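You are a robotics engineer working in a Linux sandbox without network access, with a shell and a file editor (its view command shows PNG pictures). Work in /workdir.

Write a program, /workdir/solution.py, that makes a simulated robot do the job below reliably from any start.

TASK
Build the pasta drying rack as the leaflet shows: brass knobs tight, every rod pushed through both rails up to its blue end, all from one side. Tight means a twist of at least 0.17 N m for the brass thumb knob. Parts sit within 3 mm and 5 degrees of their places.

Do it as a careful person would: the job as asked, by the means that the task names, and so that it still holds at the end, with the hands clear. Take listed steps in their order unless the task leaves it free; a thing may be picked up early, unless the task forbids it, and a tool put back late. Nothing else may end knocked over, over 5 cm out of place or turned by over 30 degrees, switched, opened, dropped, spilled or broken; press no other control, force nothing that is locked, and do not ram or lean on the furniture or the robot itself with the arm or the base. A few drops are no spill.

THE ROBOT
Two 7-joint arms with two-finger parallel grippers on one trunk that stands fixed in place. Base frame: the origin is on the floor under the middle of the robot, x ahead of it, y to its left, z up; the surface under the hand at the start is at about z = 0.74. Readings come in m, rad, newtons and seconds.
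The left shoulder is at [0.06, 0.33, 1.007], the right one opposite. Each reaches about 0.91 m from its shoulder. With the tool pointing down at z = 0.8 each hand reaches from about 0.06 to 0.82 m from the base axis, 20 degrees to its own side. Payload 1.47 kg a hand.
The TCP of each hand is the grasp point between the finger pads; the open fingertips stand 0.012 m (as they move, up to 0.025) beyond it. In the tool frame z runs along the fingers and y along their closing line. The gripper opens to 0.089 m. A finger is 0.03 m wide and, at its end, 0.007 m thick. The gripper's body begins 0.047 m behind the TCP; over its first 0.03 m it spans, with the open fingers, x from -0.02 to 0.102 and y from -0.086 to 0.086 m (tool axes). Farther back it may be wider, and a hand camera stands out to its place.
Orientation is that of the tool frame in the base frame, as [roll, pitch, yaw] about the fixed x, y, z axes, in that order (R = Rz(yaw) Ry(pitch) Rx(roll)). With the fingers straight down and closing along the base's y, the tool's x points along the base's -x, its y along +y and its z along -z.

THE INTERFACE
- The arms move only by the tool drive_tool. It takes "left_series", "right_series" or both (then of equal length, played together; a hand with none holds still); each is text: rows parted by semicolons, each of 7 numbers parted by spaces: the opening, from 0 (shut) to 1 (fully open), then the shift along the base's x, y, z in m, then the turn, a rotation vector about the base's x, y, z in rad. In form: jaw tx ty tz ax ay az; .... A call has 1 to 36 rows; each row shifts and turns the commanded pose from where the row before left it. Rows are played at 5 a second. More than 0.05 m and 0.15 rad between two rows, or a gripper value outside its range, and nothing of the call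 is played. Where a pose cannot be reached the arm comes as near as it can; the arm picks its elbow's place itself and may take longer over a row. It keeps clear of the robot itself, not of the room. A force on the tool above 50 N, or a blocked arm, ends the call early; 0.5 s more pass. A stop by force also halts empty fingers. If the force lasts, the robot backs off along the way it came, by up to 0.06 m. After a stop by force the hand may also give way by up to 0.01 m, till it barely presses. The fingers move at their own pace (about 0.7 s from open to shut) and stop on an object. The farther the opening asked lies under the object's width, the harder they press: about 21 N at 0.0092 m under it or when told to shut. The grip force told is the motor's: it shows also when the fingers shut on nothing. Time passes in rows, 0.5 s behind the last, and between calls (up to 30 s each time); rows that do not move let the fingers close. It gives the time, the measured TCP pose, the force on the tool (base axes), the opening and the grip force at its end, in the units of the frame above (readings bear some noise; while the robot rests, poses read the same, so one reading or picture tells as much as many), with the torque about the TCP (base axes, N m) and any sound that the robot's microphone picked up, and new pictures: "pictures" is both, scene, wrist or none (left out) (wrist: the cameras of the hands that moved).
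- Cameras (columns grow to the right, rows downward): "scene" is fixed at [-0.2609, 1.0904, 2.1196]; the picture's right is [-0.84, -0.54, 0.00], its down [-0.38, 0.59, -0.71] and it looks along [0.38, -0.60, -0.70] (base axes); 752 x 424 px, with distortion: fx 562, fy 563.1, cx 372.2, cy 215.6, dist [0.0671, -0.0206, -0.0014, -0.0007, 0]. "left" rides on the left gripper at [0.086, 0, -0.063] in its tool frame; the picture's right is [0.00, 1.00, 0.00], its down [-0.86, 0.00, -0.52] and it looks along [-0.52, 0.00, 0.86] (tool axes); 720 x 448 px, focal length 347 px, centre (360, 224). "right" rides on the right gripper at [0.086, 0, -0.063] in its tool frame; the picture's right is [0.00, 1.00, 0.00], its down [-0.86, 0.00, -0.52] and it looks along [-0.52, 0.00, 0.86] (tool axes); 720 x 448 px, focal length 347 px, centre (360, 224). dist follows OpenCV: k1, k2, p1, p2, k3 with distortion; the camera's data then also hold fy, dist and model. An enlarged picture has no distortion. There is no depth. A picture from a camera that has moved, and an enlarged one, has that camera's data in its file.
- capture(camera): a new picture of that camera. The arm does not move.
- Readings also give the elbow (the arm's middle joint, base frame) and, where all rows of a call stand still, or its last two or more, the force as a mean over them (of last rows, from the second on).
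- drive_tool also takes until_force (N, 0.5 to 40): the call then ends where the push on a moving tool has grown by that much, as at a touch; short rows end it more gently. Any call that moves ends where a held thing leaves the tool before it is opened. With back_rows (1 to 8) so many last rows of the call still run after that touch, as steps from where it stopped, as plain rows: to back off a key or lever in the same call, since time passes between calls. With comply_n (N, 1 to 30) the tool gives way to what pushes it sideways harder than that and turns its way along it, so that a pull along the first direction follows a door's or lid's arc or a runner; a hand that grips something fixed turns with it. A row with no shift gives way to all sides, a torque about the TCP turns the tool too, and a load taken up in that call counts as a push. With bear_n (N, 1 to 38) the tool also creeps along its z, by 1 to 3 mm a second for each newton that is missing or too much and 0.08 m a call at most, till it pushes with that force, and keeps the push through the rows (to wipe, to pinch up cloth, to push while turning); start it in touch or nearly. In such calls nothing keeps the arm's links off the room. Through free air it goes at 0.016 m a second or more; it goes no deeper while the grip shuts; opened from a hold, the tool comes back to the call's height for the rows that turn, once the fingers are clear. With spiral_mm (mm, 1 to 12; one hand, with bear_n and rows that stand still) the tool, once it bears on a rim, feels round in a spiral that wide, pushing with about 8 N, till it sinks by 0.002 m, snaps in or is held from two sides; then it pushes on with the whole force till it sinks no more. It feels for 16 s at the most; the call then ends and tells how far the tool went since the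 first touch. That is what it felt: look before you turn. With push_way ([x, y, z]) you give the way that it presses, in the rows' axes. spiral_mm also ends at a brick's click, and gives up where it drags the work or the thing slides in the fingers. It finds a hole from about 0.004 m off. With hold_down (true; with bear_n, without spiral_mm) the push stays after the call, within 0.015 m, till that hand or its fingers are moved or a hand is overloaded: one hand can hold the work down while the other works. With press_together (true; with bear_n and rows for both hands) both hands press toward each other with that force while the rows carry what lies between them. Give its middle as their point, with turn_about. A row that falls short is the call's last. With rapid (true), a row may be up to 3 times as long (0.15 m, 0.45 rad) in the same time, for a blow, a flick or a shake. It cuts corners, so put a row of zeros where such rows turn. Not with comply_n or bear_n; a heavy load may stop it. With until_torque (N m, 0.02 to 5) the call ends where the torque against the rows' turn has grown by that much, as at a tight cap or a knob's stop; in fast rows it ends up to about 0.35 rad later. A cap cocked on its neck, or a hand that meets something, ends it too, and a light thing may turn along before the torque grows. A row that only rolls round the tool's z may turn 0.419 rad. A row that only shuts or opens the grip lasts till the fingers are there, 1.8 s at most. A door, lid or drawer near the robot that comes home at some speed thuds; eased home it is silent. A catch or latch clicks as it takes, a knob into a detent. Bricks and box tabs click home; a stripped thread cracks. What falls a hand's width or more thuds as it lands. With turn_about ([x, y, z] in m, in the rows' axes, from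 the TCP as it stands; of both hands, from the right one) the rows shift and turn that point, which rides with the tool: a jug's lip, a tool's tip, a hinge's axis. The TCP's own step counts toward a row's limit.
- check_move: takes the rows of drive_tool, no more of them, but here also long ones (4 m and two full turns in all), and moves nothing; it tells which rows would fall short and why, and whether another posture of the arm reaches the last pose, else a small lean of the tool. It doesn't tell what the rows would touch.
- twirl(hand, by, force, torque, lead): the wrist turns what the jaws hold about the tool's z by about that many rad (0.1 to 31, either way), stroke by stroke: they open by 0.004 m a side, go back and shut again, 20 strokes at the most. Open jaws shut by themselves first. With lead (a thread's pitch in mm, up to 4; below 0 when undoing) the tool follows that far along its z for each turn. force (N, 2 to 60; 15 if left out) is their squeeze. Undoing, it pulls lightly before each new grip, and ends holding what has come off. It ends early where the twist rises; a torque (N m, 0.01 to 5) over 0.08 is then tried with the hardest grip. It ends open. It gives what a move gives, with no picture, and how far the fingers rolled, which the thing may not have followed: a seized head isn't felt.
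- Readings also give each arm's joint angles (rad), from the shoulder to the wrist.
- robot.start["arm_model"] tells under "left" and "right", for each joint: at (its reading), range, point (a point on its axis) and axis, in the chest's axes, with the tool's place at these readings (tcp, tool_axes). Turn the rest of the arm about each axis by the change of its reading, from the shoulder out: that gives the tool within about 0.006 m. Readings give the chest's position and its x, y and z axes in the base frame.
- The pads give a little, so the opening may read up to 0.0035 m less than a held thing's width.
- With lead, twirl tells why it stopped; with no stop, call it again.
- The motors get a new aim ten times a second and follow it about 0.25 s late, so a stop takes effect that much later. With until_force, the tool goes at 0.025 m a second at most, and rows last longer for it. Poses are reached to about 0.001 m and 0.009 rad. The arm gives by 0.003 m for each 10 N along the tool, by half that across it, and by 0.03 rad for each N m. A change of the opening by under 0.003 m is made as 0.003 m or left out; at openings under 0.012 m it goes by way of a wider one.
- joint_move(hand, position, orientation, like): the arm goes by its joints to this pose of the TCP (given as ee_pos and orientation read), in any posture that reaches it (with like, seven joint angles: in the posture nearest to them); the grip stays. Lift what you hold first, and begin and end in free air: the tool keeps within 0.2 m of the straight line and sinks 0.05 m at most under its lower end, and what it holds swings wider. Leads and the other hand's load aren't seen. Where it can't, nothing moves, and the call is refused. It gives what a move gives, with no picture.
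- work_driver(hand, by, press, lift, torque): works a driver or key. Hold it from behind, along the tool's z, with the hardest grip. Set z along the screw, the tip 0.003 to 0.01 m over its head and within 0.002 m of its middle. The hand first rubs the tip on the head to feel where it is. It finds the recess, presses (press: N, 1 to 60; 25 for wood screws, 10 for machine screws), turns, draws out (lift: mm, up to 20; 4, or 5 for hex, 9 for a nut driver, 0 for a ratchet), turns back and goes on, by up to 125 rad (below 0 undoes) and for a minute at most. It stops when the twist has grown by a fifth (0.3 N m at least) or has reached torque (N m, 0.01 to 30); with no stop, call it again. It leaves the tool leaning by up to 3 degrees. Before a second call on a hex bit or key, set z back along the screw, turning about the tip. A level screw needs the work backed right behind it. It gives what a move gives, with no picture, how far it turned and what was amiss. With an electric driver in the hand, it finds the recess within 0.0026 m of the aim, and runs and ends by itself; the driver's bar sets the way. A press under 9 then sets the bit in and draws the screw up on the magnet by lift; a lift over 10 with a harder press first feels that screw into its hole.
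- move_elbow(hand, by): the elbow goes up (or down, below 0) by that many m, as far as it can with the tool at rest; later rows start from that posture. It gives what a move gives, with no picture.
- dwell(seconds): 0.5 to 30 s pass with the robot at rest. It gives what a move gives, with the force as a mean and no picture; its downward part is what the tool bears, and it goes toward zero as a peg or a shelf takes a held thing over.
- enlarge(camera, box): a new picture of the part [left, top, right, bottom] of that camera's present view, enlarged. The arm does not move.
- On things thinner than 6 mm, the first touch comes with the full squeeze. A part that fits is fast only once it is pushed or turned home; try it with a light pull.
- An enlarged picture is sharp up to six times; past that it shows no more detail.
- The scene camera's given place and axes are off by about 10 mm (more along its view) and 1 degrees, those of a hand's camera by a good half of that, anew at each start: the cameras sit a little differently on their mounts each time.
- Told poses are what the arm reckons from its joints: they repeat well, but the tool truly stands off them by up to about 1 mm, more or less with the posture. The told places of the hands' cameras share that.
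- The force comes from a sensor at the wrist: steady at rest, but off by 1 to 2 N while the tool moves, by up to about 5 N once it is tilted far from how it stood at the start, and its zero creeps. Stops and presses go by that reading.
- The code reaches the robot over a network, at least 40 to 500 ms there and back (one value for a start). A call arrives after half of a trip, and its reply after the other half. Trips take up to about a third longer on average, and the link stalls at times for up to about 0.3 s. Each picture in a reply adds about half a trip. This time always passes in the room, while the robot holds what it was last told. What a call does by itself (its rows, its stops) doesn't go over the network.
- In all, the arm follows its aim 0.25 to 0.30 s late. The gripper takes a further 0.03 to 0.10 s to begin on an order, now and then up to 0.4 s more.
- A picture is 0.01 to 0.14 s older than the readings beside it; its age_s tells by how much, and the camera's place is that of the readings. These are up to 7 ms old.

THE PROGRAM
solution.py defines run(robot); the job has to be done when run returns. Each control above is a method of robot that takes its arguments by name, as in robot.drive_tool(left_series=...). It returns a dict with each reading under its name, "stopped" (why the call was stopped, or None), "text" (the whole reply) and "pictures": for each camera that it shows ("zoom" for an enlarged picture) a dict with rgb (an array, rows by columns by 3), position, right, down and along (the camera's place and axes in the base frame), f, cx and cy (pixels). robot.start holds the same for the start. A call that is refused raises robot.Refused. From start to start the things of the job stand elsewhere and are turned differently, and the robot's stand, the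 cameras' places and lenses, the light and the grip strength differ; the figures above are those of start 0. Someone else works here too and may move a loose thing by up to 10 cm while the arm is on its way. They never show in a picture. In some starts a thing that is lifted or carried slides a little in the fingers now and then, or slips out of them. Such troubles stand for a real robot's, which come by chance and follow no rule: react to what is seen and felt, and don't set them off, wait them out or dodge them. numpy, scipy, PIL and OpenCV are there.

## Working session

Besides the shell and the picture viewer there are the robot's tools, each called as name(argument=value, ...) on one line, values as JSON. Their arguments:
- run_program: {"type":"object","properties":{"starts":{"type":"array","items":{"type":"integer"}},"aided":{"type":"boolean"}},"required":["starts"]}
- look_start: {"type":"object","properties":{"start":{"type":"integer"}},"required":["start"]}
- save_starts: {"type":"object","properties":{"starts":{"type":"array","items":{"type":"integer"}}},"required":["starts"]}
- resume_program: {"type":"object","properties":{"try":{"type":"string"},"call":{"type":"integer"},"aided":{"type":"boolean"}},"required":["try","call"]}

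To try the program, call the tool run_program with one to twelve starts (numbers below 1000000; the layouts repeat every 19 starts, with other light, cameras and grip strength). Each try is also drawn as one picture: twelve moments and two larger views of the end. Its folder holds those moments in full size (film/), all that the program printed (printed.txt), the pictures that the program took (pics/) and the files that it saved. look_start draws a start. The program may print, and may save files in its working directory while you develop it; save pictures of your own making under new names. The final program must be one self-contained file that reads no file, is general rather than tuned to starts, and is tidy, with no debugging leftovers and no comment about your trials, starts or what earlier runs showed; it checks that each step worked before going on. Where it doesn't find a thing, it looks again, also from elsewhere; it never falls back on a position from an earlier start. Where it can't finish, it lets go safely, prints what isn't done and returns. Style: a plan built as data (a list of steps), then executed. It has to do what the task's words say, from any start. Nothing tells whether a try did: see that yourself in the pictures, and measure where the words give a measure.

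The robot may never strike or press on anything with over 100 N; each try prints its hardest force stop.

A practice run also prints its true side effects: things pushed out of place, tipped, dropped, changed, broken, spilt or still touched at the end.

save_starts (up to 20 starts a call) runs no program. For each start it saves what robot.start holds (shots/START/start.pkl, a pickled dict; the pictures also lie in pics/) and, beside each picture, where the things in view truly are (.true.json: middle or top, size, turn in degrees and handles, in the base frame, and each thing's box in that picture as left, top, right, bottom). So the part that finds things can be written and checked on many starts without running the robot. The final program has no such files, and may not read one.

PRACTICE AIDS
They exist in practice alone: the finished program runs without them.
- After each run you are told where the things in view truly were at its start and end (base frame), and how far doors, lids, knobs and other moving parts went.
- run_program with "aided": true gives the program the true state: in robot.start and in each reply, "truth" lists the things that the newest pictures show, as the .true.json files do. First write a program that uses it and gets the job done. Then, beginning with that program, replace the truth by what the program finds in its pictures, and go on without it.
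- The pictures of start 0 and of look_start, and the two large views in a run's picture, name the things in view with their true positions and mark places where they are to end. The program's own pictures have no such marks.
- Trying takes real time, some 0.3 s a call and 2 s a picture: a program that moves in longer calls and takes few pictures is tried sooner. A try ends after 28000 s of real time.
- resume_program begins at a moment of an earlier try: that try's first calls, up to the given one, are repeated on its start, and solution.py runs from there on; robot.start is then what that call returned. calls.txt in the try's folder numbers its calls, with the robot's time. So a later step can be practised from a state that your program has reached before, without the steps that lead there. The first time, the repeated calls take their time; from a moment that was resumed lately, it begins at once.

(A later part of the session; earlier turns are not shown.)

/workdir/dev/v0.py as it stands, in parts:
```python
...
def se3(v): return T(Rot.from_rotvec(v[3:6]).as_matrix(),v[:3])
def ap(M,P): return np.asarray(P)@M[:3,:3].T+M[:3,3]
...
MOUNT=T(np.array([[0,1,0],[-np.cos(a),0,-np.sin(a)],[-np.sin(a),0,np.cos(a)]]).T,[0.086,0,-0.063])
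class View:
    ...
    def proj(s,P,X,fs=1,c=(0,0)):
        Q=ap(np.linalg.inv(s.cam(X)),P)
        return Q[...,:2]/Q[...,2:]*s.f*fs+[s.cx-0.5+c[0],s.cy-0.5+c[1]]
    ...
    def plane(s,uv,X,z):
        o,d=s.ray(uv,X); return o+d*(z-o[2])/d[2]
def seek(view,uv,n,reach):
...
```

View /workdir/pics/m.png

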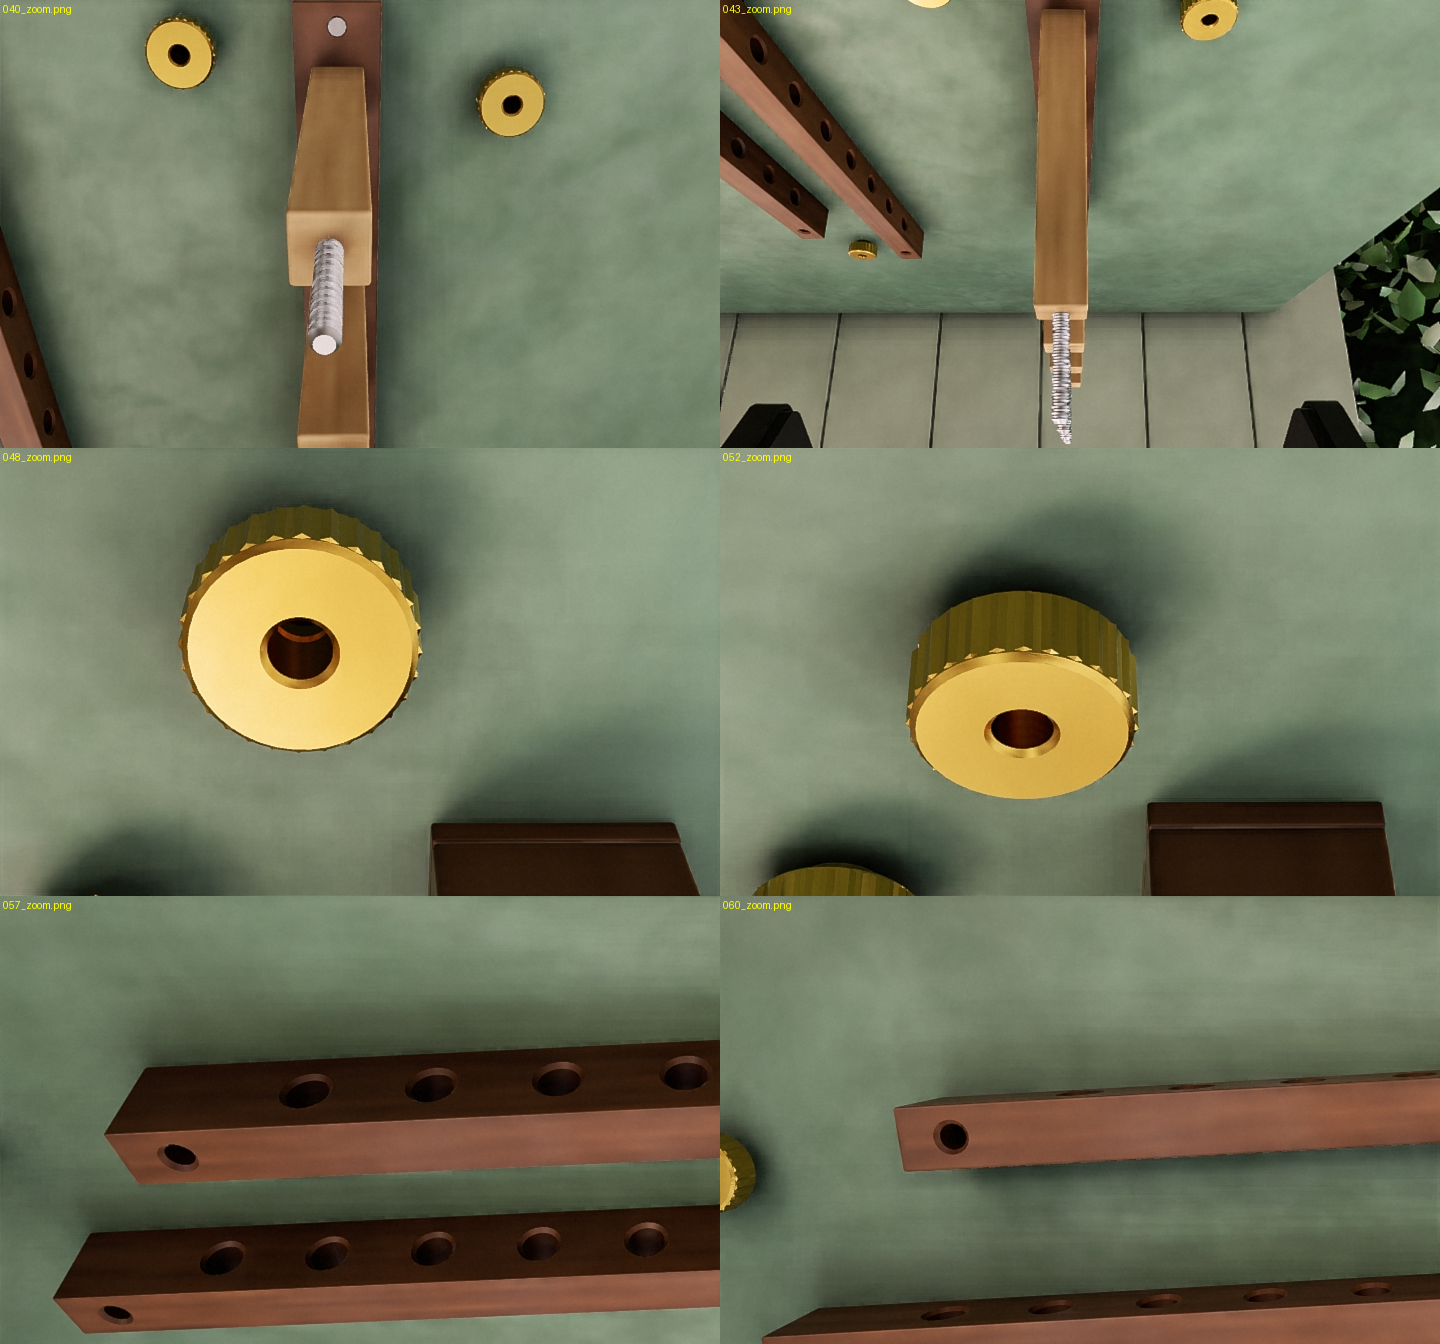

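View /workdir/pics/m2.png

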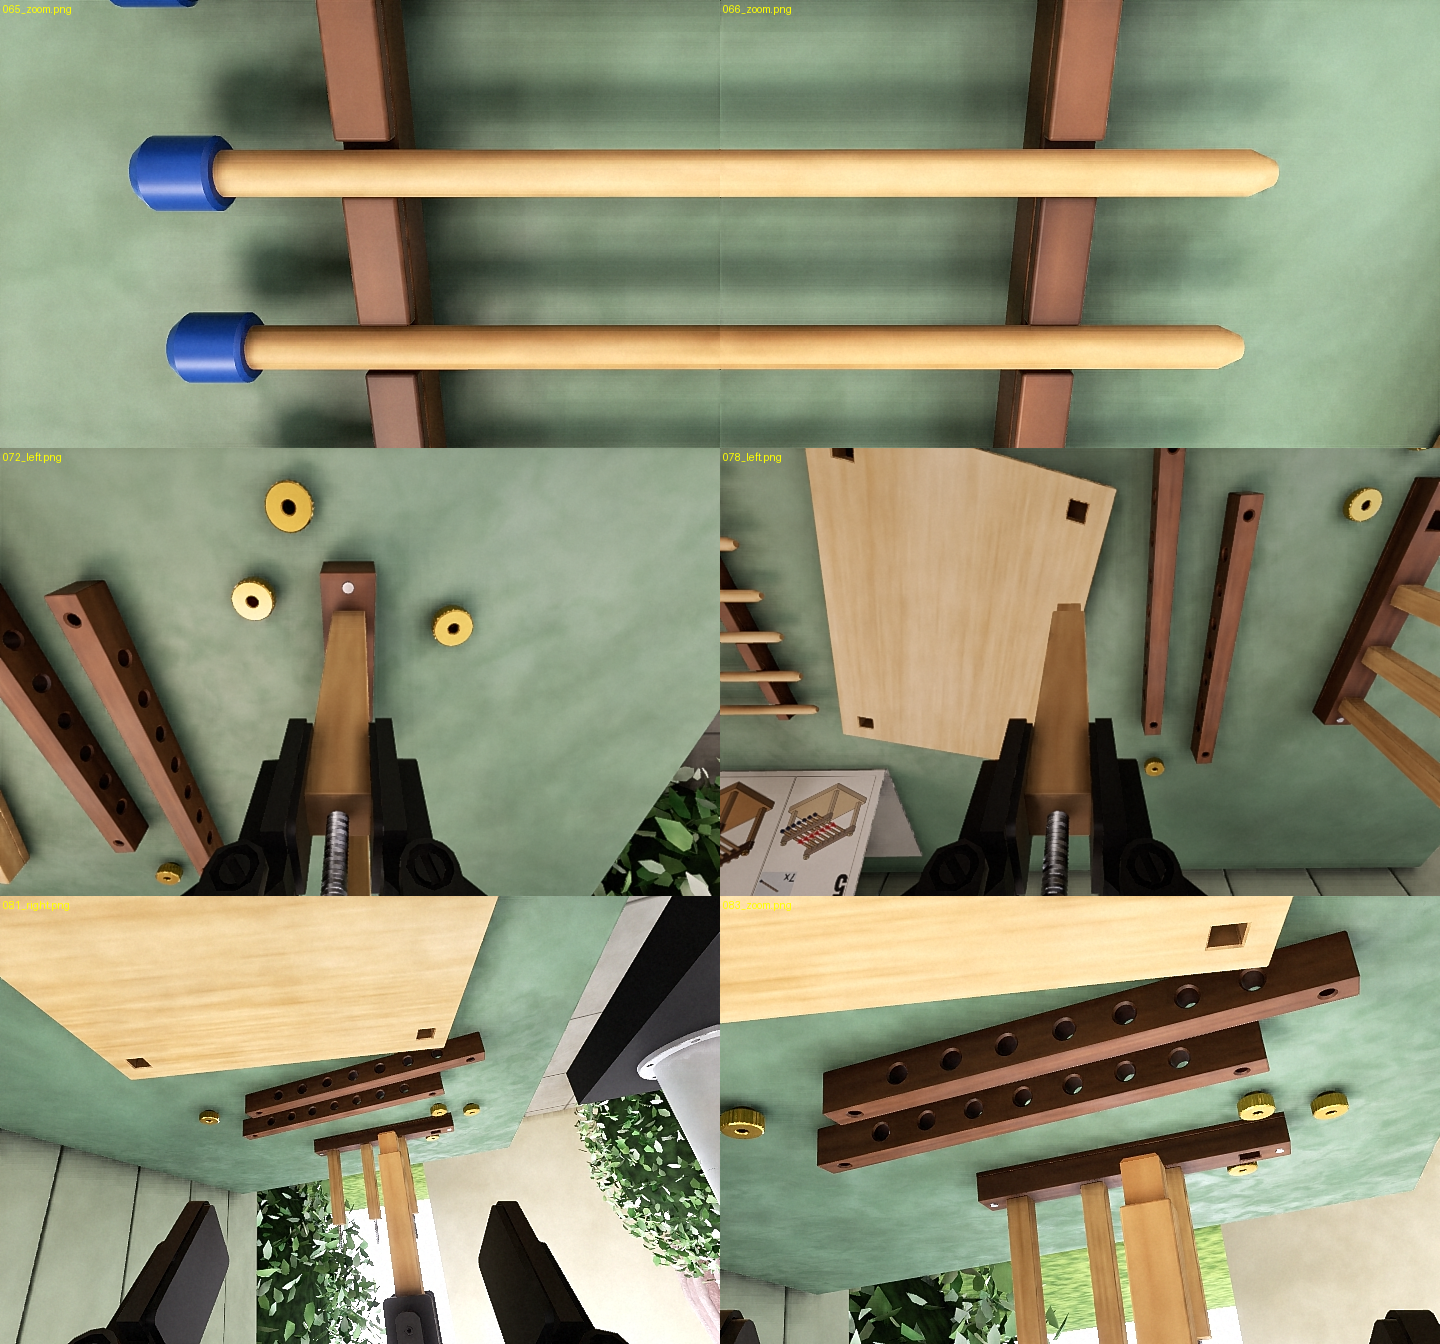

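```bash
cd /workdir; cat > dev/cal1.py <<'E'
import sys; sys.path.insert(0,'dev')
from v0 import *
L=pickle.load(open('runs/004_start0/log.pkl','rb'))
def rect(a,b,n=30):
    P=[];D=[]
    s=np.linspace(-.93,.93,n)
    for sg in(1,-1):
        P+=[(a*u,sg*b,0) for u in s];D+=[(1,0,0)]*n
        P+=[(sg*a,b*u,0) for u in s];D+=[(0,1,0)]*n
    return np.array(P),np.array(D,float)
def calib(V,x,free_f=0,quiet=False):
    def model(x):
        P,D=rect(.15,.11);B=se3(np.r_[x[6:9],0,0,x[9]]);return ap(B,P),D@B[:3,:3].T
    for reach in (14,10,6,4,3,3):
        X=MOUNT@se3(x[:6]);P,D=model(x);obs=[]
        for v in V:
            uv=v.proj(P,X,1+x[10],x[11:13]);t=v.proj(P+D*1e-3,X,1+x[10],x[11:13])-uv;t/=np.linalg.norm(t,axis=1)[:,None];n=np.stack([t[:,1],-t[:,0]],1)
            off,ok=seek(v,uv,n,reach);obs.append((uv+n*off[:,None],n,ok))
        def res(x,split=False):
            X=MOUNT@se3(x[:6]);P,D=model(x)
            r=[((v.proj(P,X,1+x[10],x[11:13])-q)*n).sum(1)[ok] for v,(q,n,ok) in zip(V,obs)]
            return r if split else np.concatenate(r+[x[10:13]*(1e-3 if free_f else 1e5)])
        x=least_squares(res,x,loss='cauchy',f_scale=reach/5,x_scale='jac').x
    if not quiet: print(free_f,'cam mm',x[:3]*1e3,'deg',np.degrees(x[3:6]),'base',x[6:9],np.degrees(x[9]),x[10:], 'med',np.array([np.median(abs(r)) for r in res(x,True)]).round(2))
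    return x
if __name__=='__main__':
  for mode in ('cam','mix','tcp'):
    for free_f in (0,1):
        V=[View(e,mode) for e in L if e['tag']=='cal']
        x=np.r_[np.zeros(6),0.504,-0.007,0.768,np.radians(-14),0,0,0]
        print(mode,end=' ');x=calib(V,x,free_f)
  print([(i,e['tag']) for i,e in enumerate(L)])
  for e in L:
    if e['box'] is None:
        a,b=View(e,'cam'),View(e,'tcp');d=np.linalg.inv(b.tool)@a.tool
        print(e['tag'],(a.tool[:3,3]-b.tool[:3,3])*1e3,Rot.from_matrix(a.tool[:3,:3]@b.tool[:3,:3].T).as_rotvec()*1e3)
E
python3 dev/cal1.py
```

```text
cam 0 cam mm [5.0345 2.3471 4.6793] deg [-0.2046  0.5473  0.1739] base [ 0.5065 -0.0052  0.7678] -14.0283259271658 [-0. -0.  0.] med [0.05 0.11 0.05 0.12 0.05 0.07]
cam 1 cam mm [4.9731 2.4496 5.4612] deg [-0.2029  0.562   0.1642] base [ 0.5065 -0.0052  0.7679] -14.020625834833206 [-0.0028  0.004   0.0371] med [0.05 0.09 0.06 0.1  0.06 0.07]
mix 0 cam mm [5.0506 2.3585 4.0475] deg [-0.2149  0.5615  0.1042] base [ 0.5052 -0.0066  0.7684] -13.95439579178482 [-0. -0.  0.] med [0.13 0.08 0.07 0.11 0.12 0.06]
mix 1 cam mm [4.8829 2.4051 5.9099] deg [-0.1215  0.5154  0.0923] base [ 0.5052 -0.0066  0.7688] -13.943042688700105 [-0.006  -0.5244 -0.6503] med [0.09 0.09 0.11 0.09 0.09 0.07]
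tcp 0 cam mm [6.0022 1.0666 4.447 ] deg [-0.3078  0.3954  0.2471] base [ 0.5043 -0.0069  0.7676] -14.143920313030312 [-0. -0.  0.] med [0.14 0.09 0.07 0.08 0.1  0.15]
tcp 1 cam mm [5.9128 0.9964 5.1346] deg [-0.2612  0.3313  0.2483] base [ 0.5044 -0.007   0.7677] -14.144473505619652 [-0.0021 -0.5226 -0.4003] med [0.14 0.08 0.07 0.07 0.1  0.13]
[(0, 'cal'), (1, 'cal'), (2, 'cal'), (3, 'cal'), (4, 'cal'), (5, 'cal'), (6, 'leg'), (7, 'legz'), (8, 'leg'), (9, 'legz'), (10, 'knob'), (11, 'knobz'), (12, 'knob'), (13, 'knobz'), (14, 'rail'), (15, 'railz'), (16, 'rail'), (17, 'railz'), (18, 'rod'), (19, 'rodz'), (20, 'rodz'), (21, 'pregrip'), (22, 'grip'), (23, 'held'), (24, 'heldz'), (25, 'heldside'), (26, 'heldsidez')]
cal [1.2387 1.5053 0.1812] [ 0.5061 -1.6965 -0.7164]
cal [ 0.8549  1.3567 -0.1568] [ 1.8895 -2.2964 -0.0491]
cal [1.3732 1.067  0.0333] [-0.0601 -2.1609  0.902 ]
cal [ 1.2283  1.4846 -0.3233] [ 1.2046 -3.3484 -0.6044]
cal [ 1.4692  1.1251 -0.403 ] [ 0.7529 -2.161  -0.2559]
cal [1.1563 1.4556 0.0597] [ 2.6744 -1.3619 -0.6177]
leg [ 0.7567  1.3931 -0.0224] [ 0.2255 -0.9019  1.2111]
leg [ 0.6664  1.3901 -0.1518] [ 1.5939 -1.3389 -0.6316]
knob [0.8466 1.156  0.039 ] [ 1.6481 -0.9328  0.4905]
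knob [ 0.954   1.1752 -0.1118] [ 1.6553 -1.6575 -0.815 ]
rail [1.1511 0.9144 0.0496] [ 0.2322 -2.5682  0.1646]
rail [ 1.5194  1.0654 -0.0817] [ 0.7946 -2.1704  0.1396]
rod [-0.7718 -0.3124  1.099 ] [ 0.9567 -1.1368 -1.2546]
pregrip [ 1.1756  1.2958 -0.1455] [ 1.7022 -0.5924 -0.4087]
grip [ 1.2617  1.2878 -0.1647] [ 1.6098 -0.3696 -0.435 ]
held [ 0.8925  1.3393 -0.0465] [ 1.9368 -2.2953 -0.1272]
heldside [-0.431  -0.7735  0.8193] [-0.0703 -1.035   1.3903]
```

```bash
cd /workdir; cat > dev/meas.py <<'E'
import sys; sys.path.insert(0,'dev')
from cal1 import *
V=[View(e,'cam') for e in L]
x=calib(V[:6],np.r_[np.zeros(6),0.504,-0.007,0.768,np.radians(-14),0,0,0])
X=MOUNT@se3(x[:6]);B=se3(np.r_[x[6:9],0,0,x[9]])
def rectify(v,M,ext,res=1e-4,X=X):
    # orthographic picture of the plane z=0 of frame M
    xs=np.arange(ext[0],ext[1],res);ys=np.arange(ext[2],ext[3],res)
    g=np.stack(np.meshgrid(xs,ys),-1);P=ap(M,np.dstack([g,np.zeros(g.shape[:2])]))
    uv=v.proj(P,X).astype('f4')
    im=cv2.remap(v.rgb,uv[...,0],uv[...,1],cv2.INTER_CUBIC).copy()
    for k in range(int(np.ceil(ext[0]*200)),int(ext[1]*200)+1):
        c=int(round((k/200-ext[0])/res));cv2.line(im,(c,0),(c,im.shape[0]),(0,255,255),1) if k%2==0 else None
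        if k%2==0: cv2.putText(im,str(k*5),(c+2,12),0,.4,(255,255,0))
    for k in range(int(np.ceil(ext[2]*200)),int(ext[3]*200)+1):
        c=int(round((k/200-ext[2])/res));cv2.line(im,(0,c),(im.shape[1],c),(0,255,255),1) if k%2==0 else None
        if k%2==0: cv2.putText(im,str(k*5),(2,c-2),0,.4,(255,255,0))
    return im
def tri(obs,X=X):
    A=np.zeros((3,3));b=np.zeros(3)
    for v,uv in obs:
        o,d=v.ray(uv,X);d/=np.linalg.norm(d);M=np.eye(3)-np.outer(d,d);A+=M;b+=M@o
    return np.linalg.solve(A,b)
def save(ims,name='pics/m.png'):
    h=max(i.shape[0] for i in ims)
    cv2.imwrite(name,np.hstack([np.pad(i,((0,h-i.shape[0]),(0,4),(0,0))) for i in ims])[...,::-1])
if __name__=='__main__':
    # sockets
    ims=[]
    for v,(sx,sy) in zip([V[0],V[0],V[2],V[4]],[(-1,1),(1,-1),(-1,1),(-1,-1)]):
        ims.append(rectify(v,B,[sx*.13-.02,sx*.13+.02,sy*.088-.022,sy*.088+.022],1.1e-4))
    save(ims)
    print('leg top corners',tri([(V[7],(287,211)),(V[9],(1034-720,305))]),tri([(V[7],(372,211)),(V[9],(1088-720,305))]))
    print('leg foot corners',tri([(V[7],(310,68)),(V[9],(1040-720,10))]),tri([(V[7],(363,68)),(V[9],(1085-720,10))]))
    print('stud tip',V[7].plane((323.5,344.5),X,0.926))
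    print('knob',tri([(V[11],(300,652-448)),(V[13],(1022-720,733-448))]))
    for n,uv in dict(l=(179,645),r=(421,645),tl=(187,648),tr=(414,648),hl=(260,652),hr=(340,652),il=(267,650),ir=(333,650)).items(): print(n,V[11].plane((uv[0],uv[1]-448),X,0.754))
    h=tri([(V[15],(178,1158-896)),(V[17],(951-720,1138-896))]);print('rail hole',h)
    c1=tri([(V[15],(105,1134-896)),(V[17],(894-720,1108-896))]);c2=tri([(V[15],(139,1184-896)),(V[17],(904-720,1171-896))]);print(c1,c2)
    Rl=se3(np.r_[0.487+.0025,0.182+.0018,0.766,0,0,np.radians(3)])
    save([np.vstack([rectify(V[17],Rl,[.02,.15,-.015,.015],1e-4),rectify(V[15],Rl@se3([0,-.009,0,np.pi/2,0,0]),[.02,.15,-.03,.005],1e-4),rectify(V[14],Rl@se3([0,-.009,0,np.pi/2,0,0]),[-.15,.15,-.03,.005],.3/1300-1e-9)[:,:1300]])],'pics/m2.png')
E
python3 dev/meas.py
```

```text
0 cam mm [5.0345 2.3471 4.6793] deg [-0.2046  0.5473  0.1739] base [ 0.5065 -0.0052  0.7678] -14.0283259271658 [-0. -0.  0.] med [0.05 0.11 0.05 0.12 0.05 0.07]
leg top corners [0.401  0.388  0.8893] [0.401  0.4058 0.8893]
leg foot corners [0.4015 0.3875 0.7649] [0.4015 0.4057 0.7648]
stud tip [0.4103 0.3965 0.926 ]
knob [0.3498 0.3665 0.7544]
l [0.3491 0.3544 0.754 ]
r [0.3492 0.3789 0.754 ]
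tl [0.3495 0.3552 0.754 ]
tr [0.3495 0.3782 0.754 ]
hl [0.3499 0.3626 0.754 ]
hr [0.3499 0.3707 0.754 ]
il [0.3497 0.3633 0.754 ]
ir [0.3497 0.37   0.754 ]
rail hole [0.6164 0.1919 0.7663]
[0.6311 0.1837 0.7662] [0.6301 0.2012 0.7664]
```

View /workdir/pics/m.png

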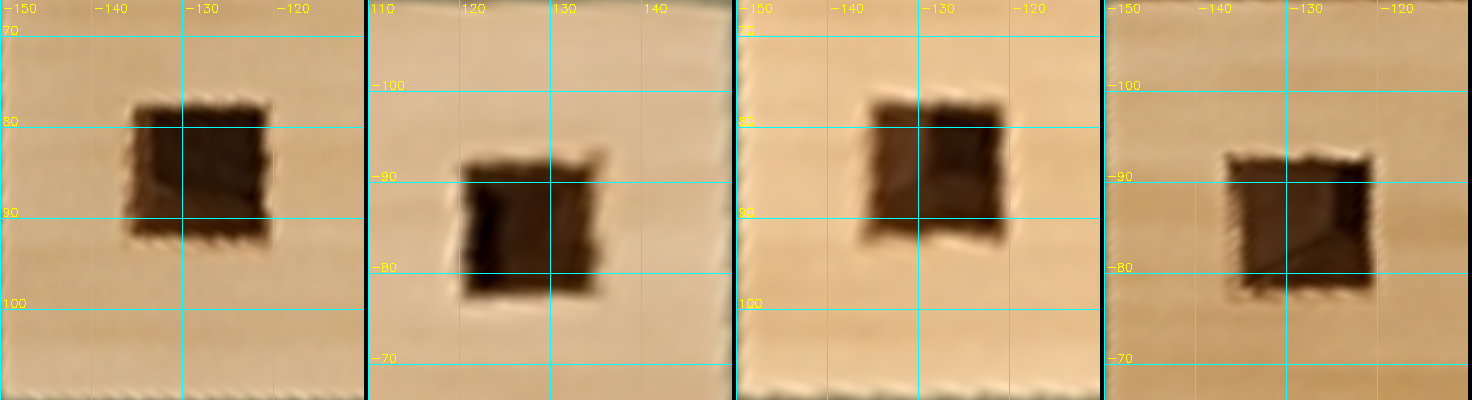

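View /workdir/pics/m2.png

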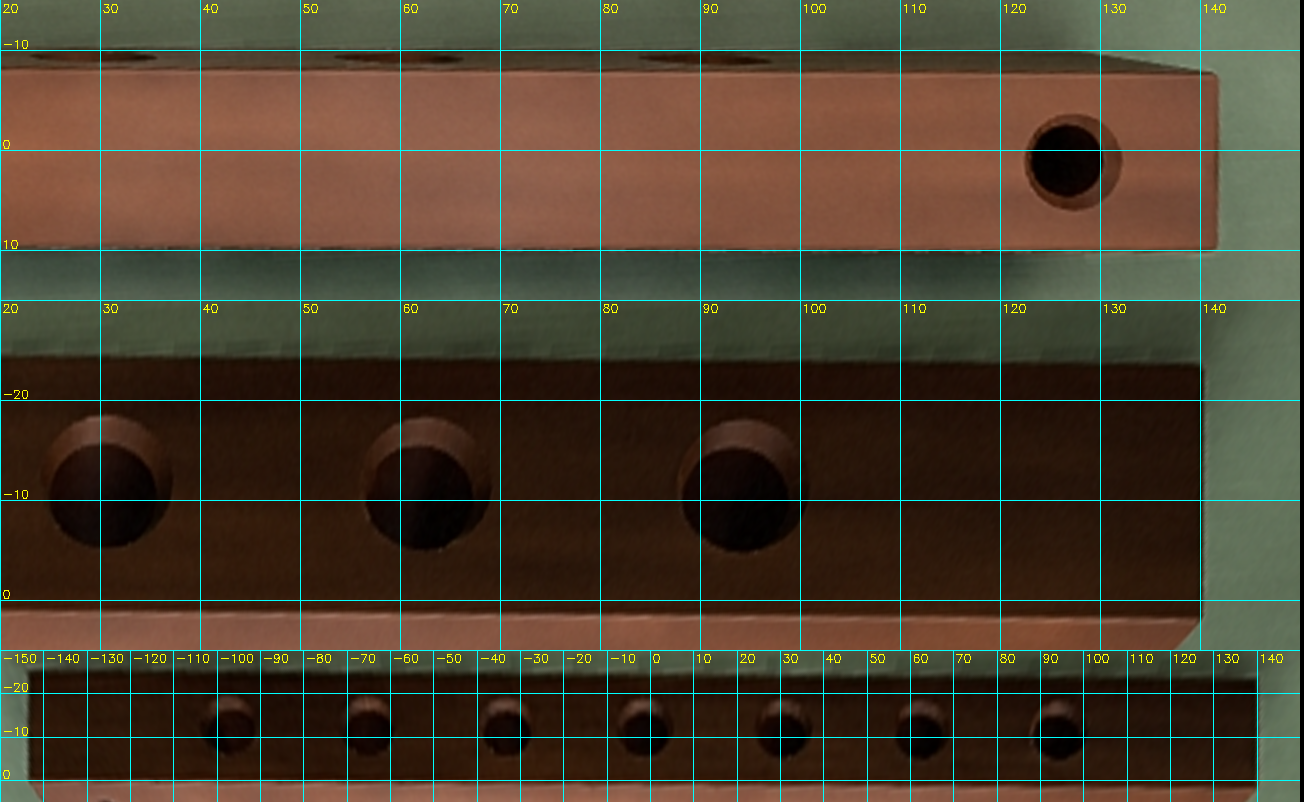

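```bash
cd /workdir; cat > dev/explib.py <<'E'
import numpy as np, pickle, time
from scipy.spatial.transform import Rotation as Rot
np.set_printoptions(precision=4,suppress=True,linewidth=200)
DOWN=Rot.from_euler('xyz',[np.pi,0,np.pi])
def rz(a): return Rot.from_rotvec([0,0,np.radians(a)])
def ry(a): return Rot.from_rotvec([0,np.radians(a),0])
def rx(a): return Rot.from_rotvec([np.radians(a),0,0])
def ori(yaw=0,tilt=0): return rz(yaw)*ry(-tilt)*DOWN
class Bot:
    def __init__(s,robot):
        s.robot=robot; s.r=robot.start; s.log=[]
        s.jaw={h:(0 if s.r[h+'_grip_force']>5 else min(1,s.r[h+'_finger_gap']/.0889)) for h in('left','right')}
        s.cmd={h:s.pose(h) for h in ('left','right')}
    def pose(s,h):
        return np.array(s.r[h+'_ee_pos']), Rot.from_euler('xyz',s.r[h+'_orientation'])
    def take(s,r,h=None,tag='',reset=False):
        if 'left_ee_pos' in r: s.r=r
        if h:
            rr=s.r;p,R=s.pose(h)
            print(tag,'t',rr['time'],h[0],rr[h+'_ee_pos'],'err',((p-s.cmd[h][0])*1e3).round(1),((R*s.cmd[h][1].inv()).as_rotvec()*1e3).round(),'F',rr[h+'_contact_force'],'T',rr[h+'_wrist_torque'],'gap',rr[h+'_finger_gap'],rr[h+'_grip_force'],'stop',r.get('stopped'))
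            extra=[l for l in r['text'].split('\n') if not any(l.startswith(k) for k in ('time','left_','right_','chest')) and 'joints allow' not in l]
            if extra: print('    ',extra,[k for k in r if not k.startswith(('left_','right_','chest','time','text','stopped','pictures','truth'))])
            if reset or r.get('stopped'): s.cmd[h]=s.pose(h)
        return r
    def go(s,h,p=None,R=None,jaw=None,pic='none',step=0.045,astep=0.14,tag='',**kw):
        p0,R0=s.cmd[h]
        R=R0 if R is None else R
        p=p0 if p is None else p
        d=np.array(p)-p0; w=(R*R0.inv()).as_rotvec()
        n=min(36,int(max(np.linalg.norm(d)/step,np.linalg.norm(w)/astep))+1)
        return s.rel(h,d,w,n,jaw,pic,tag,**kw)
    def rel(s,h,d=(0,0,0),w=(0,0,0),n=1,jaw=None,pic='none',tag='',**kw):
        if jaw is not None: s.jaw[h]=jaw
        row=' '.join('%.6f'%v for v in [s.jaw[h],*(np.array(d)/n),*(np.array(w)/n)])
        s.cmd[h]=(s.cmd[h][0]+d,Rot.from_rotvec(w)*s.cmd[h][1])
        return s.take(s.robot.drive_tool(**{h+'_series':';'.join([row]*n),'pictures':pic},**kw),h,tag,reset='bear_n' in kw or 'comply_n' in kw)
    def snap(s,h,box=None,tag=''):
        r=s.robot.capture(camera=h) if box is None else s.robot.enlarge(camera=h,box=[int(v) for v in box])
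        p=r['pictures'][h if box is None else 'zoom']
        s.log.append(dict(tag=tag,hand=h,box=box,pic=p,read={k:v for k,v in s.r.items() if k not in('pictures','text')},truth=r.get('truth')))
        s.truth=r.get('truth')
        return p
    def show(s,word):
        t=s.truth
        t=t['things'] if isinstance(t,dict) else t
        print('   TRUTH',[(x['centre'],x['yaw'],x['tilt']) for x in t if word in x['name']])
        return [x for x in t if word in x['name']]
    def save(s,name='log.pkl'):
        pickle.dump(s.log,open(name,'wb'))
    def look(s,h,p=None,R=None,tag='',box=None,jaw=None):
        if p is not None or R is not None: s.go(h,p,R,jaw=jaw)
        r=s.rel(h,n=2,pic='wrist',tag='look '+tag)
        s.truth=r.get('truth')
        s.log.append(dict(tag=tag,hand=h,box=None,pic=r['pictures'][h],read={k:v for k,v in s.r.items() if k not in('pictures','text')},truth=r.get('truth')))
        if box is not None: s.snap(h,box,tag+'z')
def campose(target,dist,yaw=0,tilt=0,view=(-0.45,0,0.89)):
    R=ori(yaw,tilt)
    v=np.array(view)/np.linalg.norm(view)
    return np.array(target)-dist*R.apply(v)-R.apply([0.086,0,-0.063]),R
E
cat > dev/e3.py <<'E'
def run(robot):
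    b=Bot(robot)
    b.go('right',[0.35,-0.40,1.05],DOWN)
    h='left'
    b.go(h,[0.504,-0.007,0.83],DOWN,jaw=0)
    b.rel(h,[0,0,-0.06],n=12,until_force=5,tag='touch')
    b.rel(h,n=2,tag='rest')
    b.rel(h,n=5,bear_n=15,tag='bear')
    b.rel(h,[-0.03,0,0],n=8,bear_n=15,tag='drag')
    b.snap(h);b.show('base')
    b.rel(h,n=5,bear_n=30,tag='bear')
    b.rel(h,[-0.03,0,0],n=8,bear_n=30,tag='drag')
    b.snap(h);b.show('base')
    b.rel(h,[0,0,0.03],tag='up')
    b.rel(h,jaw=1)
    b.rel(h,[0,0,-0.06],n=12,until_force=5,tag='touch')
    b.rel(h,n=5,bear_n=25,tag='bear')
    b.rel(h,[0,0,0],[0,0,0.2],n=8,bear_n=25,tag='turn')
    b.snap(h);b.show('base')
    b.rel(h,[0.02,0,0],n=8,bear_n=25,tag='drag')
    b.snap(h);b.show('base')
    b.rel(h,[0,0,0.1],n=3,tag='up')
    b.save()
E
cat dev/explib.py dev/e3.py > solution.py
```

```text
(no output)
```

run_program(starts=[0,19,38], aided=true)

```text
start 0: the program ran to its end; ended at 28 s after 19 calls; force stops 0; side effects: none; picture: runs/005_start0/film.png
truly, at the start (base frame, m): pasta rack base middle [0.504, -0.007, 0.754], turned -104.0 degrees; rack leg middle [0.408, 0.395, 0.836], turned -90.0 degrees; rack leg middle [0.468, 0.395, 0.836], turned -90.0 degrees; rack leg middle [0.528, 0.395, 0.836], turned -90.0 degrees; rack leg middle [0.588, 0.395, 0.836], turned -90.0 degrees; rack rail middle [0.487, 0.182, 0.753], turned -87.0 degrees; rack rail middle [0.532, 0.248, 0.753], turned -87.0 degrees; drying rod middle [0.344, -0.287, 0.759], turned 180.0 degrees; drying rod middle [0.386, -0.287, 0.759], turned 180.0 degrees; drying rod middle [0.426, -0.287, 0.759], turned 0.0 degrees; drying rod middle [0.47, -0.287, 0.759], turned 180.0 degrees; drying rod middle [0.51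, -0.287, 0.759], turned 0.0 degrees; drying rod middle [0.554, -0.287, 0.759], turned 180.0 degrees; drying rod middle [0.596, -0.287, 0.759], turned 180.0 degrees; brass thumb knob middle [0.416, 0.459, 0.747], turned -19.0 degrees; brass thumb knob middle [0.348, 0.365, 0.747], turned -41.0 degrees
truly, at the end (base frame, m): pasta rack base middle [0.504, -0.007, 0.754], turned -104.0 degrees; rack leg middle [0.408, 0.395, 0.836], turned -90.0 degrees; rack leg middle [0.468, 0.395, 0.836], turned -90.0 degrees; rack leg middle [0.528, 0.395, 0.836], turned -90.0 degrees; rack leg middle [0.588, 0.395, 0.836], turned -90.0 degrees; rack rail middle [0.487, 0.182, 0.753], turned -87.0 degrees; rack rail middle [0.532, 0.248, 0.753], turned -87.0 degrees; drying rod middle [0.344, -0.287, 0.759], turned 180.0 degrees; drying rod middle [0.386, -0.287, 0.759], turned 180.0 degrees; drying rod middle [0.426, -0.287, 0.759], turned 0.0 degrees; drying rod middle [0.47, -0.287, 0.759], turned 180.0 degrees; drying rod middle [0.51, -0.287, 0.759], turned 0.0 degrees; drying rod middle [0.554, -0.287, 0.759], turned 180.0 degrees; drying rod middle [0.596, -0.287, 0.759], turned 180.0 degrees; brass thumb knob middle [0.416, 0.459, 0.747], turned -19.0 degrees; brass thumb knob middle [0.348, 0.365, 0.747], turned -41.0 degrees
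49, -0.0067, 0.7925] err [-1.3  0.2  0.1] [-0. -2.  2.] F [0.9, 0.5, 1.7] T [0.03, 0.02, 0.0] gap 0.0 16.9 stop None
bear t 11.5 l [0.5048, -0.007, 0.7925] err [-1.4 -0.1  0.1] [-0. -2.  2.] F [-6.5, 5.0, 15.8] T [0.13, -0.05, 0.06] gap 0.0 16.4 stop None
drag t 13.7 l [0.4824, -0.007, 0.7928] err [7.6 0.  0.3] [ -7. -15.   4.] F [8.3, 2.0, 14.0] T [0.11, 0.04, -0.06] gap 0.0 16.9 stop None
   TRUTH [([0.504, -0.007, 0.754], -104.0, 0)]
bear t 15.4 l [0.4825, -0.007, 0.7927] err [ 0.1  0.  -0.1] [-1.  8. -2.] F [2.1, 6.6, 29.8] T [0.3, 0.42, -0.08] gap 0.0 17.2 stop None
drag t 17.5 l [0.4624, -0.0076, 0.7929] err [ 9.9 -0.6  0.2] [ -8. -24.   7.] F [16.9, 5.8, 30.4] T [0.25, 0.03, -0.15] gap 0.0 16.9 stop None
   TRUTH [([0.504, -0.007, 0.754], -104.0, 0)]
up t 18.4 l [0.4427, -0.0066, 0.7995] err [-19.7   1.  -23.4] [ 15.  31. -11.] F [-0.5, -0.2, -0.1] T [0.03, -0.07, -0.01] gap 0.0 17.4 stop None
 t 19.8 l [0.4434, -0.0064, 0.8002] err [-19.    1.2 -22.7] [ 15.  31. -11.] F [0.0, -0.1, 0.0] T [0.02, -0.01, 0.0] gap 0.0889 0.1 stop None
touch t 21.5 l [0.4438, -0.0069, 0.7804] err [-18.6   0.7  17.5] [ 15.  31. -11.] F [0.1, 0.3, 0.7] T [-0.01, -0.03, 0.0] gap 0.0889 0.3 stop stopped in row 6 (left hand): the force on the tool changed by as much as was asked; the commanded pose now lies on the row's line, as far along as the tool got
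     ["stopped in row 6 (left hand): the force on the tool changed by as much as was asked; the commanded pose now lies on the row's line, as far along as the tool got"] ["left joints allow a turn about the tool's z of"]
bear t 23.1 l [0.4441, -0.0084, 0.7798] err [ 0.3 -1.5 -0.6] [7. 0. 2.] F [-8.9, 5.7, 25.6] T [0.64, -0.24, 0.11] gap 0.0897 1.3 stop None
turn t 25.3 l [0.4507, -0.0061, 0.7783] err [ 6.6  2.3 -1.5] [  0.  -7. -15.] F [1.5, 7.8, 25.0] T [0.5, 0.42, -0.56] gap 0.0913 3.6 stop None
   TRUTH [([0.504, -0.007, 0.754], -104.0, 0)]
drag t 27.5 l [0.4598, -0.0121, 0.7774] err [-10.9  -6.   -0.9] [-7.  6.  9.] F [-12.5, 0.6, 23.1] T [0.34, 0.37, 0.15] gap 0.0915 3.9 stop None
   TRUTH [([0.504, -0.007, 0.754], -104.0, 0)]
up t 28.5 l [0.4628, -0.0065, 0.8168] err [  3.    5.6 -60.6] [0. 0. 2.] F [-0.2, 0.0, -0.3] T [0.0, -0.02, 0.0] gap 0.0889 0.0 stop stopped in row 2 (left hand): the held thing left the tool; the commanded pose is now the measured one
     ['stopped in row 2 (left hand): the held thing left the tool; the commanded pose is now the measured one'] ["left joints allow a turn about the tool's z of"]

start 19: the program ran to its end; ended at 29 s after 19 calls; force stops 0; side effects: none; picture: runs/005_start19/film.png
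truly, at the start (base frame, m): pasta rack base middle [0.504, -0.007, 0.754], turned -104.0 degrees; rack leg middle [0.408, 0.395, 0.836], turned -90.0 degrees; rack leg middle [0.468, 0.395, 0.836], turned -90.0 degrees; rack leg middle [0.528, 0.395, 0.836], turned -90.0 degrees; rack leg middle [0.588, 0.395, 0.836], turned -90.0 degrees; rack rail middle [0.487, 0.182, 0.753], turned -87.0 degrees; rack rail middle [0.532, 0.248, 0.753], turned -87.0 degrees; drying rod middle [0.344, -0.287, 0.759], turned 180.0 degrees; drying rod middle [0.386, -0.287, 0.759], turned 180.0 degrees; drying rod middle [0.426, -0.287, 0.759], turned 0.0 degrees; drying rod middle [0.47, -0.287, 0.759], turned 180.0 degrees; drying rod middle [0.51, -0.287, 0.759], turned 0.0 degrees; drying rod middle [0.554, -0.287, 0.759], turned 180.0 degrees; drying rod middle [0.596, -0.287, 0.759], turned 180.0 degrees; brass thumb knob middle [0.416, 0.459, 0.747], turned -19.0 degrees; brass thumb knob middle [0.348, 0.365, 0.747], turned -41.0 degrees
truly, at the end (base frame, m): pasta rack base middle [0.504, -0.007, 0.754], turned -104.0 degrees; rack leg middle [0.408, 0.395, 0.836], turned -90.0 degrees; rack leg middle [0.468, 0.395, 0.836], turned -90.0 degrees; rack rail middle [0.487, 0.182, 0.753], turned -87.0 degrees; rack rail middle [0.532, 0.248, 0.753], turned -87.0 degrees; drying rod middle [0.344, -0.287, 0.759], turned 180.0 degrees; drying rod middle [0.386, -0.287, 0.759], turned 180.0 degrees; drying rod middle [0.426, -0.287, 0.759], turned 0.0 degrees; drying rod middle [0.47, -0.287, 0.759], turned 180.0 degrees; drying rod middle [0.51, -0.287, 0.759], turned 0.0 degrees; drying rod middle [0.554, -0.287, 0.759], turned 180.0 degrees; drying rod middle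 [0.596, -0.287, 0.759], turned 180.0 degrees; brass thumb knob middle [0.348, 0.365, 0.747], turned -41.0 degrees; brass thumb knob middle [0.398, 0.339, 0.747], turned -1.0 degrees; brass thumb knob middle [0.696, 0.203, 0.747], turned 9.0 degrees
42, -0.007, 0.7929] err [-0.8  0.2  0.1] [-0. -2.  0.] F [0.0, -0.1, 0.2] T [0.01, 0.01, -0.01] gap 0.0 22.7 stop None
bear t 9.8 l [0.5046, -0.0076, 0.793] err [-0.4 -0.4  0.2] [0. 2. 0.] F [-5.4, 4.1, 14.4] T [0.13, 0.33, -0.02] gap 0.0 22.1 stop None
drag t 12.1 l [0.4844, -0.0075, 0.7929] err [ 9.8  0.1 -0.1] [-10. -19.  10.] F [9.1, 2.1, 16.2] T [0.12, 0.03, -0.05] gap 0.0 22.4 stop None
   TRUTH [([0.504, -0.007, 0.754], -104.0, 0)]
bear t 14.0 l [0.4844, -0.0075, 0.7928] err [ 0.   0.  -0.1] [-0.  6. -0.] F [3.7, 6.3, 30.2] T [0.27, 0.38, -0.08] gap 0.0 22.1 stop None
drag t 16.3 l [0.4626, -0.0073, 0.7933] err [8.2 0.2 0.5] [ -9. -20.   7.] F [16.9, 4.8, 31.2] T [0.25, 0.03, -0.11] gap 0.0 22.1 stop None
   TRUTH [([0.504, -0.007, 0.754], -104.0, 0)]
up t 17.4 l [0.4429, -0.0066, 0.7991] err [-19.7   0.7 -24.2] [ 20.  31. -14.] F [-0.4, -0.5, 0.5] T [0.06, -0.05, 0.0] gap 0.0 21.8 stop None
 t 19.1 l [0.4428, -0.0067, 0.7989] err [-19.8   0.6 -24.4] [ 18.  33. -14.] F [-0.1, -0.1, 0.2] T [0.01, -0.01, 0.0] gap 0.0889 0.0 stop None
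touch t 20.8 l [0.4434, -0.0069, 0.781] err [-19.2   0.4  17.7] [ 20.  33. -14.] F [-0.3, 0.1, 1.0] T [0.05, -0.04, 0.01] gap 0.0889 0.1 stop stopped in row 5 (left hand): the force on the tool changed by as much as was asked; the commanded pose now lies on the row's line, as far along as the tool got
     ["stopped in row 5 (left hand): the force on the tool changed by as much as was asked; the commanded pose now lies on the row's line, as far along as the tool got"] ["left joints allow a turn about the tool's z of"]
bear t 22.5 l [0.4438, -0.0086, 0.7804] err [ 0.4 -1.7 -0.6] [8. 0. 2.] F [-7.7, 4.5, 23.4] T [0.61, -0.01, 0.03] gap 0.0895 1.1 stop None
turn t 24.7 l [0.4498, -0.0065, 0.7784] err [ 6.   2.1 -2. ] [ -6.  -5. -15.] F [1.3, 6.7, 23.3] T [0.34, 0.37, -0.57] gap 0.0915 5.1 stop None
   TRUTH [([0.504, -0.007, 0.754], -104.0, 0)]
drag t 27.2 l [0.4607, -0.0123, 0.7773] err [-9.1 -5.8 -1.1] [-3.  4. 11.] F [-12.2, 0.8, 23.0] T [0.27, 0.17, 0.11] gap 0.0915 4.2 stop None
   TRUTH [([0.504, -0.007, 0.754], -104.0, 0)]
up t 28.5 l [0.463, -0.0071, 0.8336] err [  2.3   5.2 -43.7] [ 3. -2.  1.] F [-0.2, -0.1, 0.1] T [0.02, -0.01, 0.0] gap 0.0889 0.1 stop stopped in row 3 (left hand): the held thing left the tool; the commanded pose is now the measured one
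     ['stopped in row 3 (left hand): the held thing left the tool; the commanded pose is now the measured one'] ["left joints allow a turn about the tool's z of"]

start 38: the program ran to its end; ended at 32 s after 19 calls; force stops 0; side effects: none; picture: runs/005_start38/film.png
truly, at the start (base frame, m): pasta rack base middle [0.504, -0.007, 0.754], turned -104.0 degrees; rack leg middle [0.408, 0.395, 0.836], turned -90.0 degrees; rack leg middle [0.468, 0.395, 0.836], turned -90.0 degrees; rack leg middle [0.528, 0.395, 0.836], turned -90.0 degrees; rack leg middle [0.588, 0.395, 0.836], turned -90.0 degrees; rack rail middle [0.487, 0.182, 0.753], turned -87.0 degrees; rack rail middle [0.532, 0.248, 0.753], turned -87.0 degrees; drying rod middle [0.344, -0.287, 0.759], turned 180.0 degrees; drying rod middle [0.386, -0.287, 0.759], turned 180.0 degrees; drying rod middle [0.426, -0.287, 0.759], turned 0.0 degrees; drying rod middle [0.47, -0.287, 0.759], turned 180.0 degrees; drying rod middle [0.51, -0.287, 0.759], turned 0.0 degrees; drying rod middle [0.554, -0.287, 0.759], turned 180.0 degrees; drying rod middle [0.596, -0.287, 0.759], turned 180.0 degrees; brass thumb knob middle [0.416, 0.459, 0.747], turned -19.0 degrees; brass thumb knob middle [0.348, 0.365, 0.747], turned -41.0 degrees
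truly, at the end (base frame, m): pasta rack base middle [0.504, -0.007, 0.754], turned -104.0 degrees; rack leg middle [0.408, 0.395, 0.836], turned -90.0 degrees; rack leg middle [0.468, 0.395, 0.836], turned -90.0 degrees; rack leg middle [0.528, 0.395, 0.836], turned -90.0 degrees; rack leg middle [0.588, 0.395, 0.836], turned -90.0 degrees; rack rail middle [0.487, 0.182, 0.753], turned -87.0 degrees; rack rail middle [0.532, 0.248, 0.753], turned -87.0 degrees; drying rod middle [0.344, -0.287, 0.759], turned 180.0 degrees; drying rod middle [0.386, -0.287, 0.759], turned 180.0 degrees; drying rod middle [0.426, -0.287, 0.759], turned 0.0 degrees; drying rod middle [0.47, -0.287, 0.759], turned 180.0 degrees; drying rod middle [0.51, -0.287, 0.759], turned 0.0 degrees; drying rod middle [0.554, -0.287, 0.759], turned 180.0 degrees; drying rod middle [0.596, -0.287, 0.759], turned 180.0 degrees; brass thumb knob middle [0.416, 0.459, 0.747], turned -19.0 degrees; brass thumb knob middle [0.348, 0.365, 0.747], turned -41.0 degrees
0.5052, -0.0068, 0.7923] err [-1.  -0.4  0.1] [0. 0. 2.] F [0.4, 0.9, 1.9] T [0.06, 0.03, -0.01] gap 0.0 23.1 stop None
bear t 11.7 l [0.5052, -0.007, 0.7923] err [-1.  -0.6  0.1] [-2.  1. -0.] F [-4.1, 5.4, 15.4] T [0.14, 0.3, -0.06] gap 0.0 22.8 stop None
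drag t 14.1 l [0.4835, -0.0074, 0.7924] err [ 8.3 -0.4  0.1] [ -7. -16.  -1.] F [8.6, 2.5, 15.4] T [0.14, -0.01, -0.06] gap 0.0 22.4 stop None
   TRUTH [([0.504, -0.007, 0.754], -104.0, 0)]
bear t 16.2 l [0.4835, -0.0075, 0.7923] err [ 0.  -0.1 -0.1] [ 0.  7. -1.] F [3.5, 5.9, 29.0] T [0.28, 0.35, -0.07] gap 0.0 22.4 stop None
drag t 18.6 l [0.4615, -0.008, 0.7927] err [ 8.  -0.5  0.4] [ -8. -21.   5.] F [16.6, 4.2, 28.8] T [0.22, 0.01, -0.11] gap 0.0 22.5 stop None
   TRUTH [([0.504, -0.007, 0.754], -104.0, 0)]
up t 20.0 l [0.4431, -0.0068, 0.8001] err [-18.4   1.2 -22.6] [ 15.  32. -10.] F [0.0, -0.3, 0.1] T [0.05, -0.01, 0.01] gap 0.0 21.8 stop None
 t 21.5 l [0.4433, -0.0069, 0.8007] err [-18.2   1.1 -22. ] [ 15.  32. -10.] F [0.3, 0.2, -0.1] T [-0.03, 0.04, 0.0] gap 0.0888 0.1 stop None
touch t 23.5 l [0.4432, -0.007, 0.7802] err [-18.3   1.   17.5] [ 14.  32. -10.] F [-0.1, 0.5, 1.1] T [-0.03, -0.01, 0.0] gap 0.0888 0.5 stop stopped in row 6 (left hand): the force on the tool changed by as much as was asked; the commanded pose now lies on the row's line, as far along as the tool got
     ["stopped in row 6 (left hand): the force on the tool changed by as much as was asked; the commanded pose now lies on the row's line, as far along as the tool got"] ["left joints allow a turn about the tool's z of"]
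bear t 25.3 l [0.4438, -0.009, 0.7797] err [ 0.6 -2.  -0.5] [ 8. -2.  4.] F [-8.1, 4.3, 24.0] T [0.52, 0.22, 0.08] gap 0.0896 1.1 stop None
turn t 27.7 l [0.4502, -0.0072, 0.7777] err [ 6.4  1.8 -2. ] [ -6.  -5. -13.] F [1.3, 5.1, 21.9] T [0.4, 0.35, -0.49] gap 0.0915 5.0 stop None
   TRUTH [([0.504, -0.007, 0.754], -104.0, 0)]
drag t 30.4 l [0.4613, -0.0124, 0.776] err [-8.9 -5.2 -1.7] [-3.  4.  8.] F [-11.4, 0.7, 22.4] T [0.31, 0.22, 0.14] gap 0.0915 3.5 stop None
   TRUTH [([0.504, -0.007, 0.754], -104.0, 0)]
up t 31.9 l [0.463, -0.007, 0.8236] err [  1.7   5.4 -52.4] [0. 0. 2.] F [0.0, -0.1, 0.1] T [0.03, -0.01, 0.0] gap 0.0888 0.0 stop stopped in row 2 (left hand): the held thing left the tool; the commanded pose is now the measured one
     ['stopped in row 2 (left hand): the held thing left the tool; the commanded pose is now the measured one'] ["left joints allow a turn about the tool's z of"]
```

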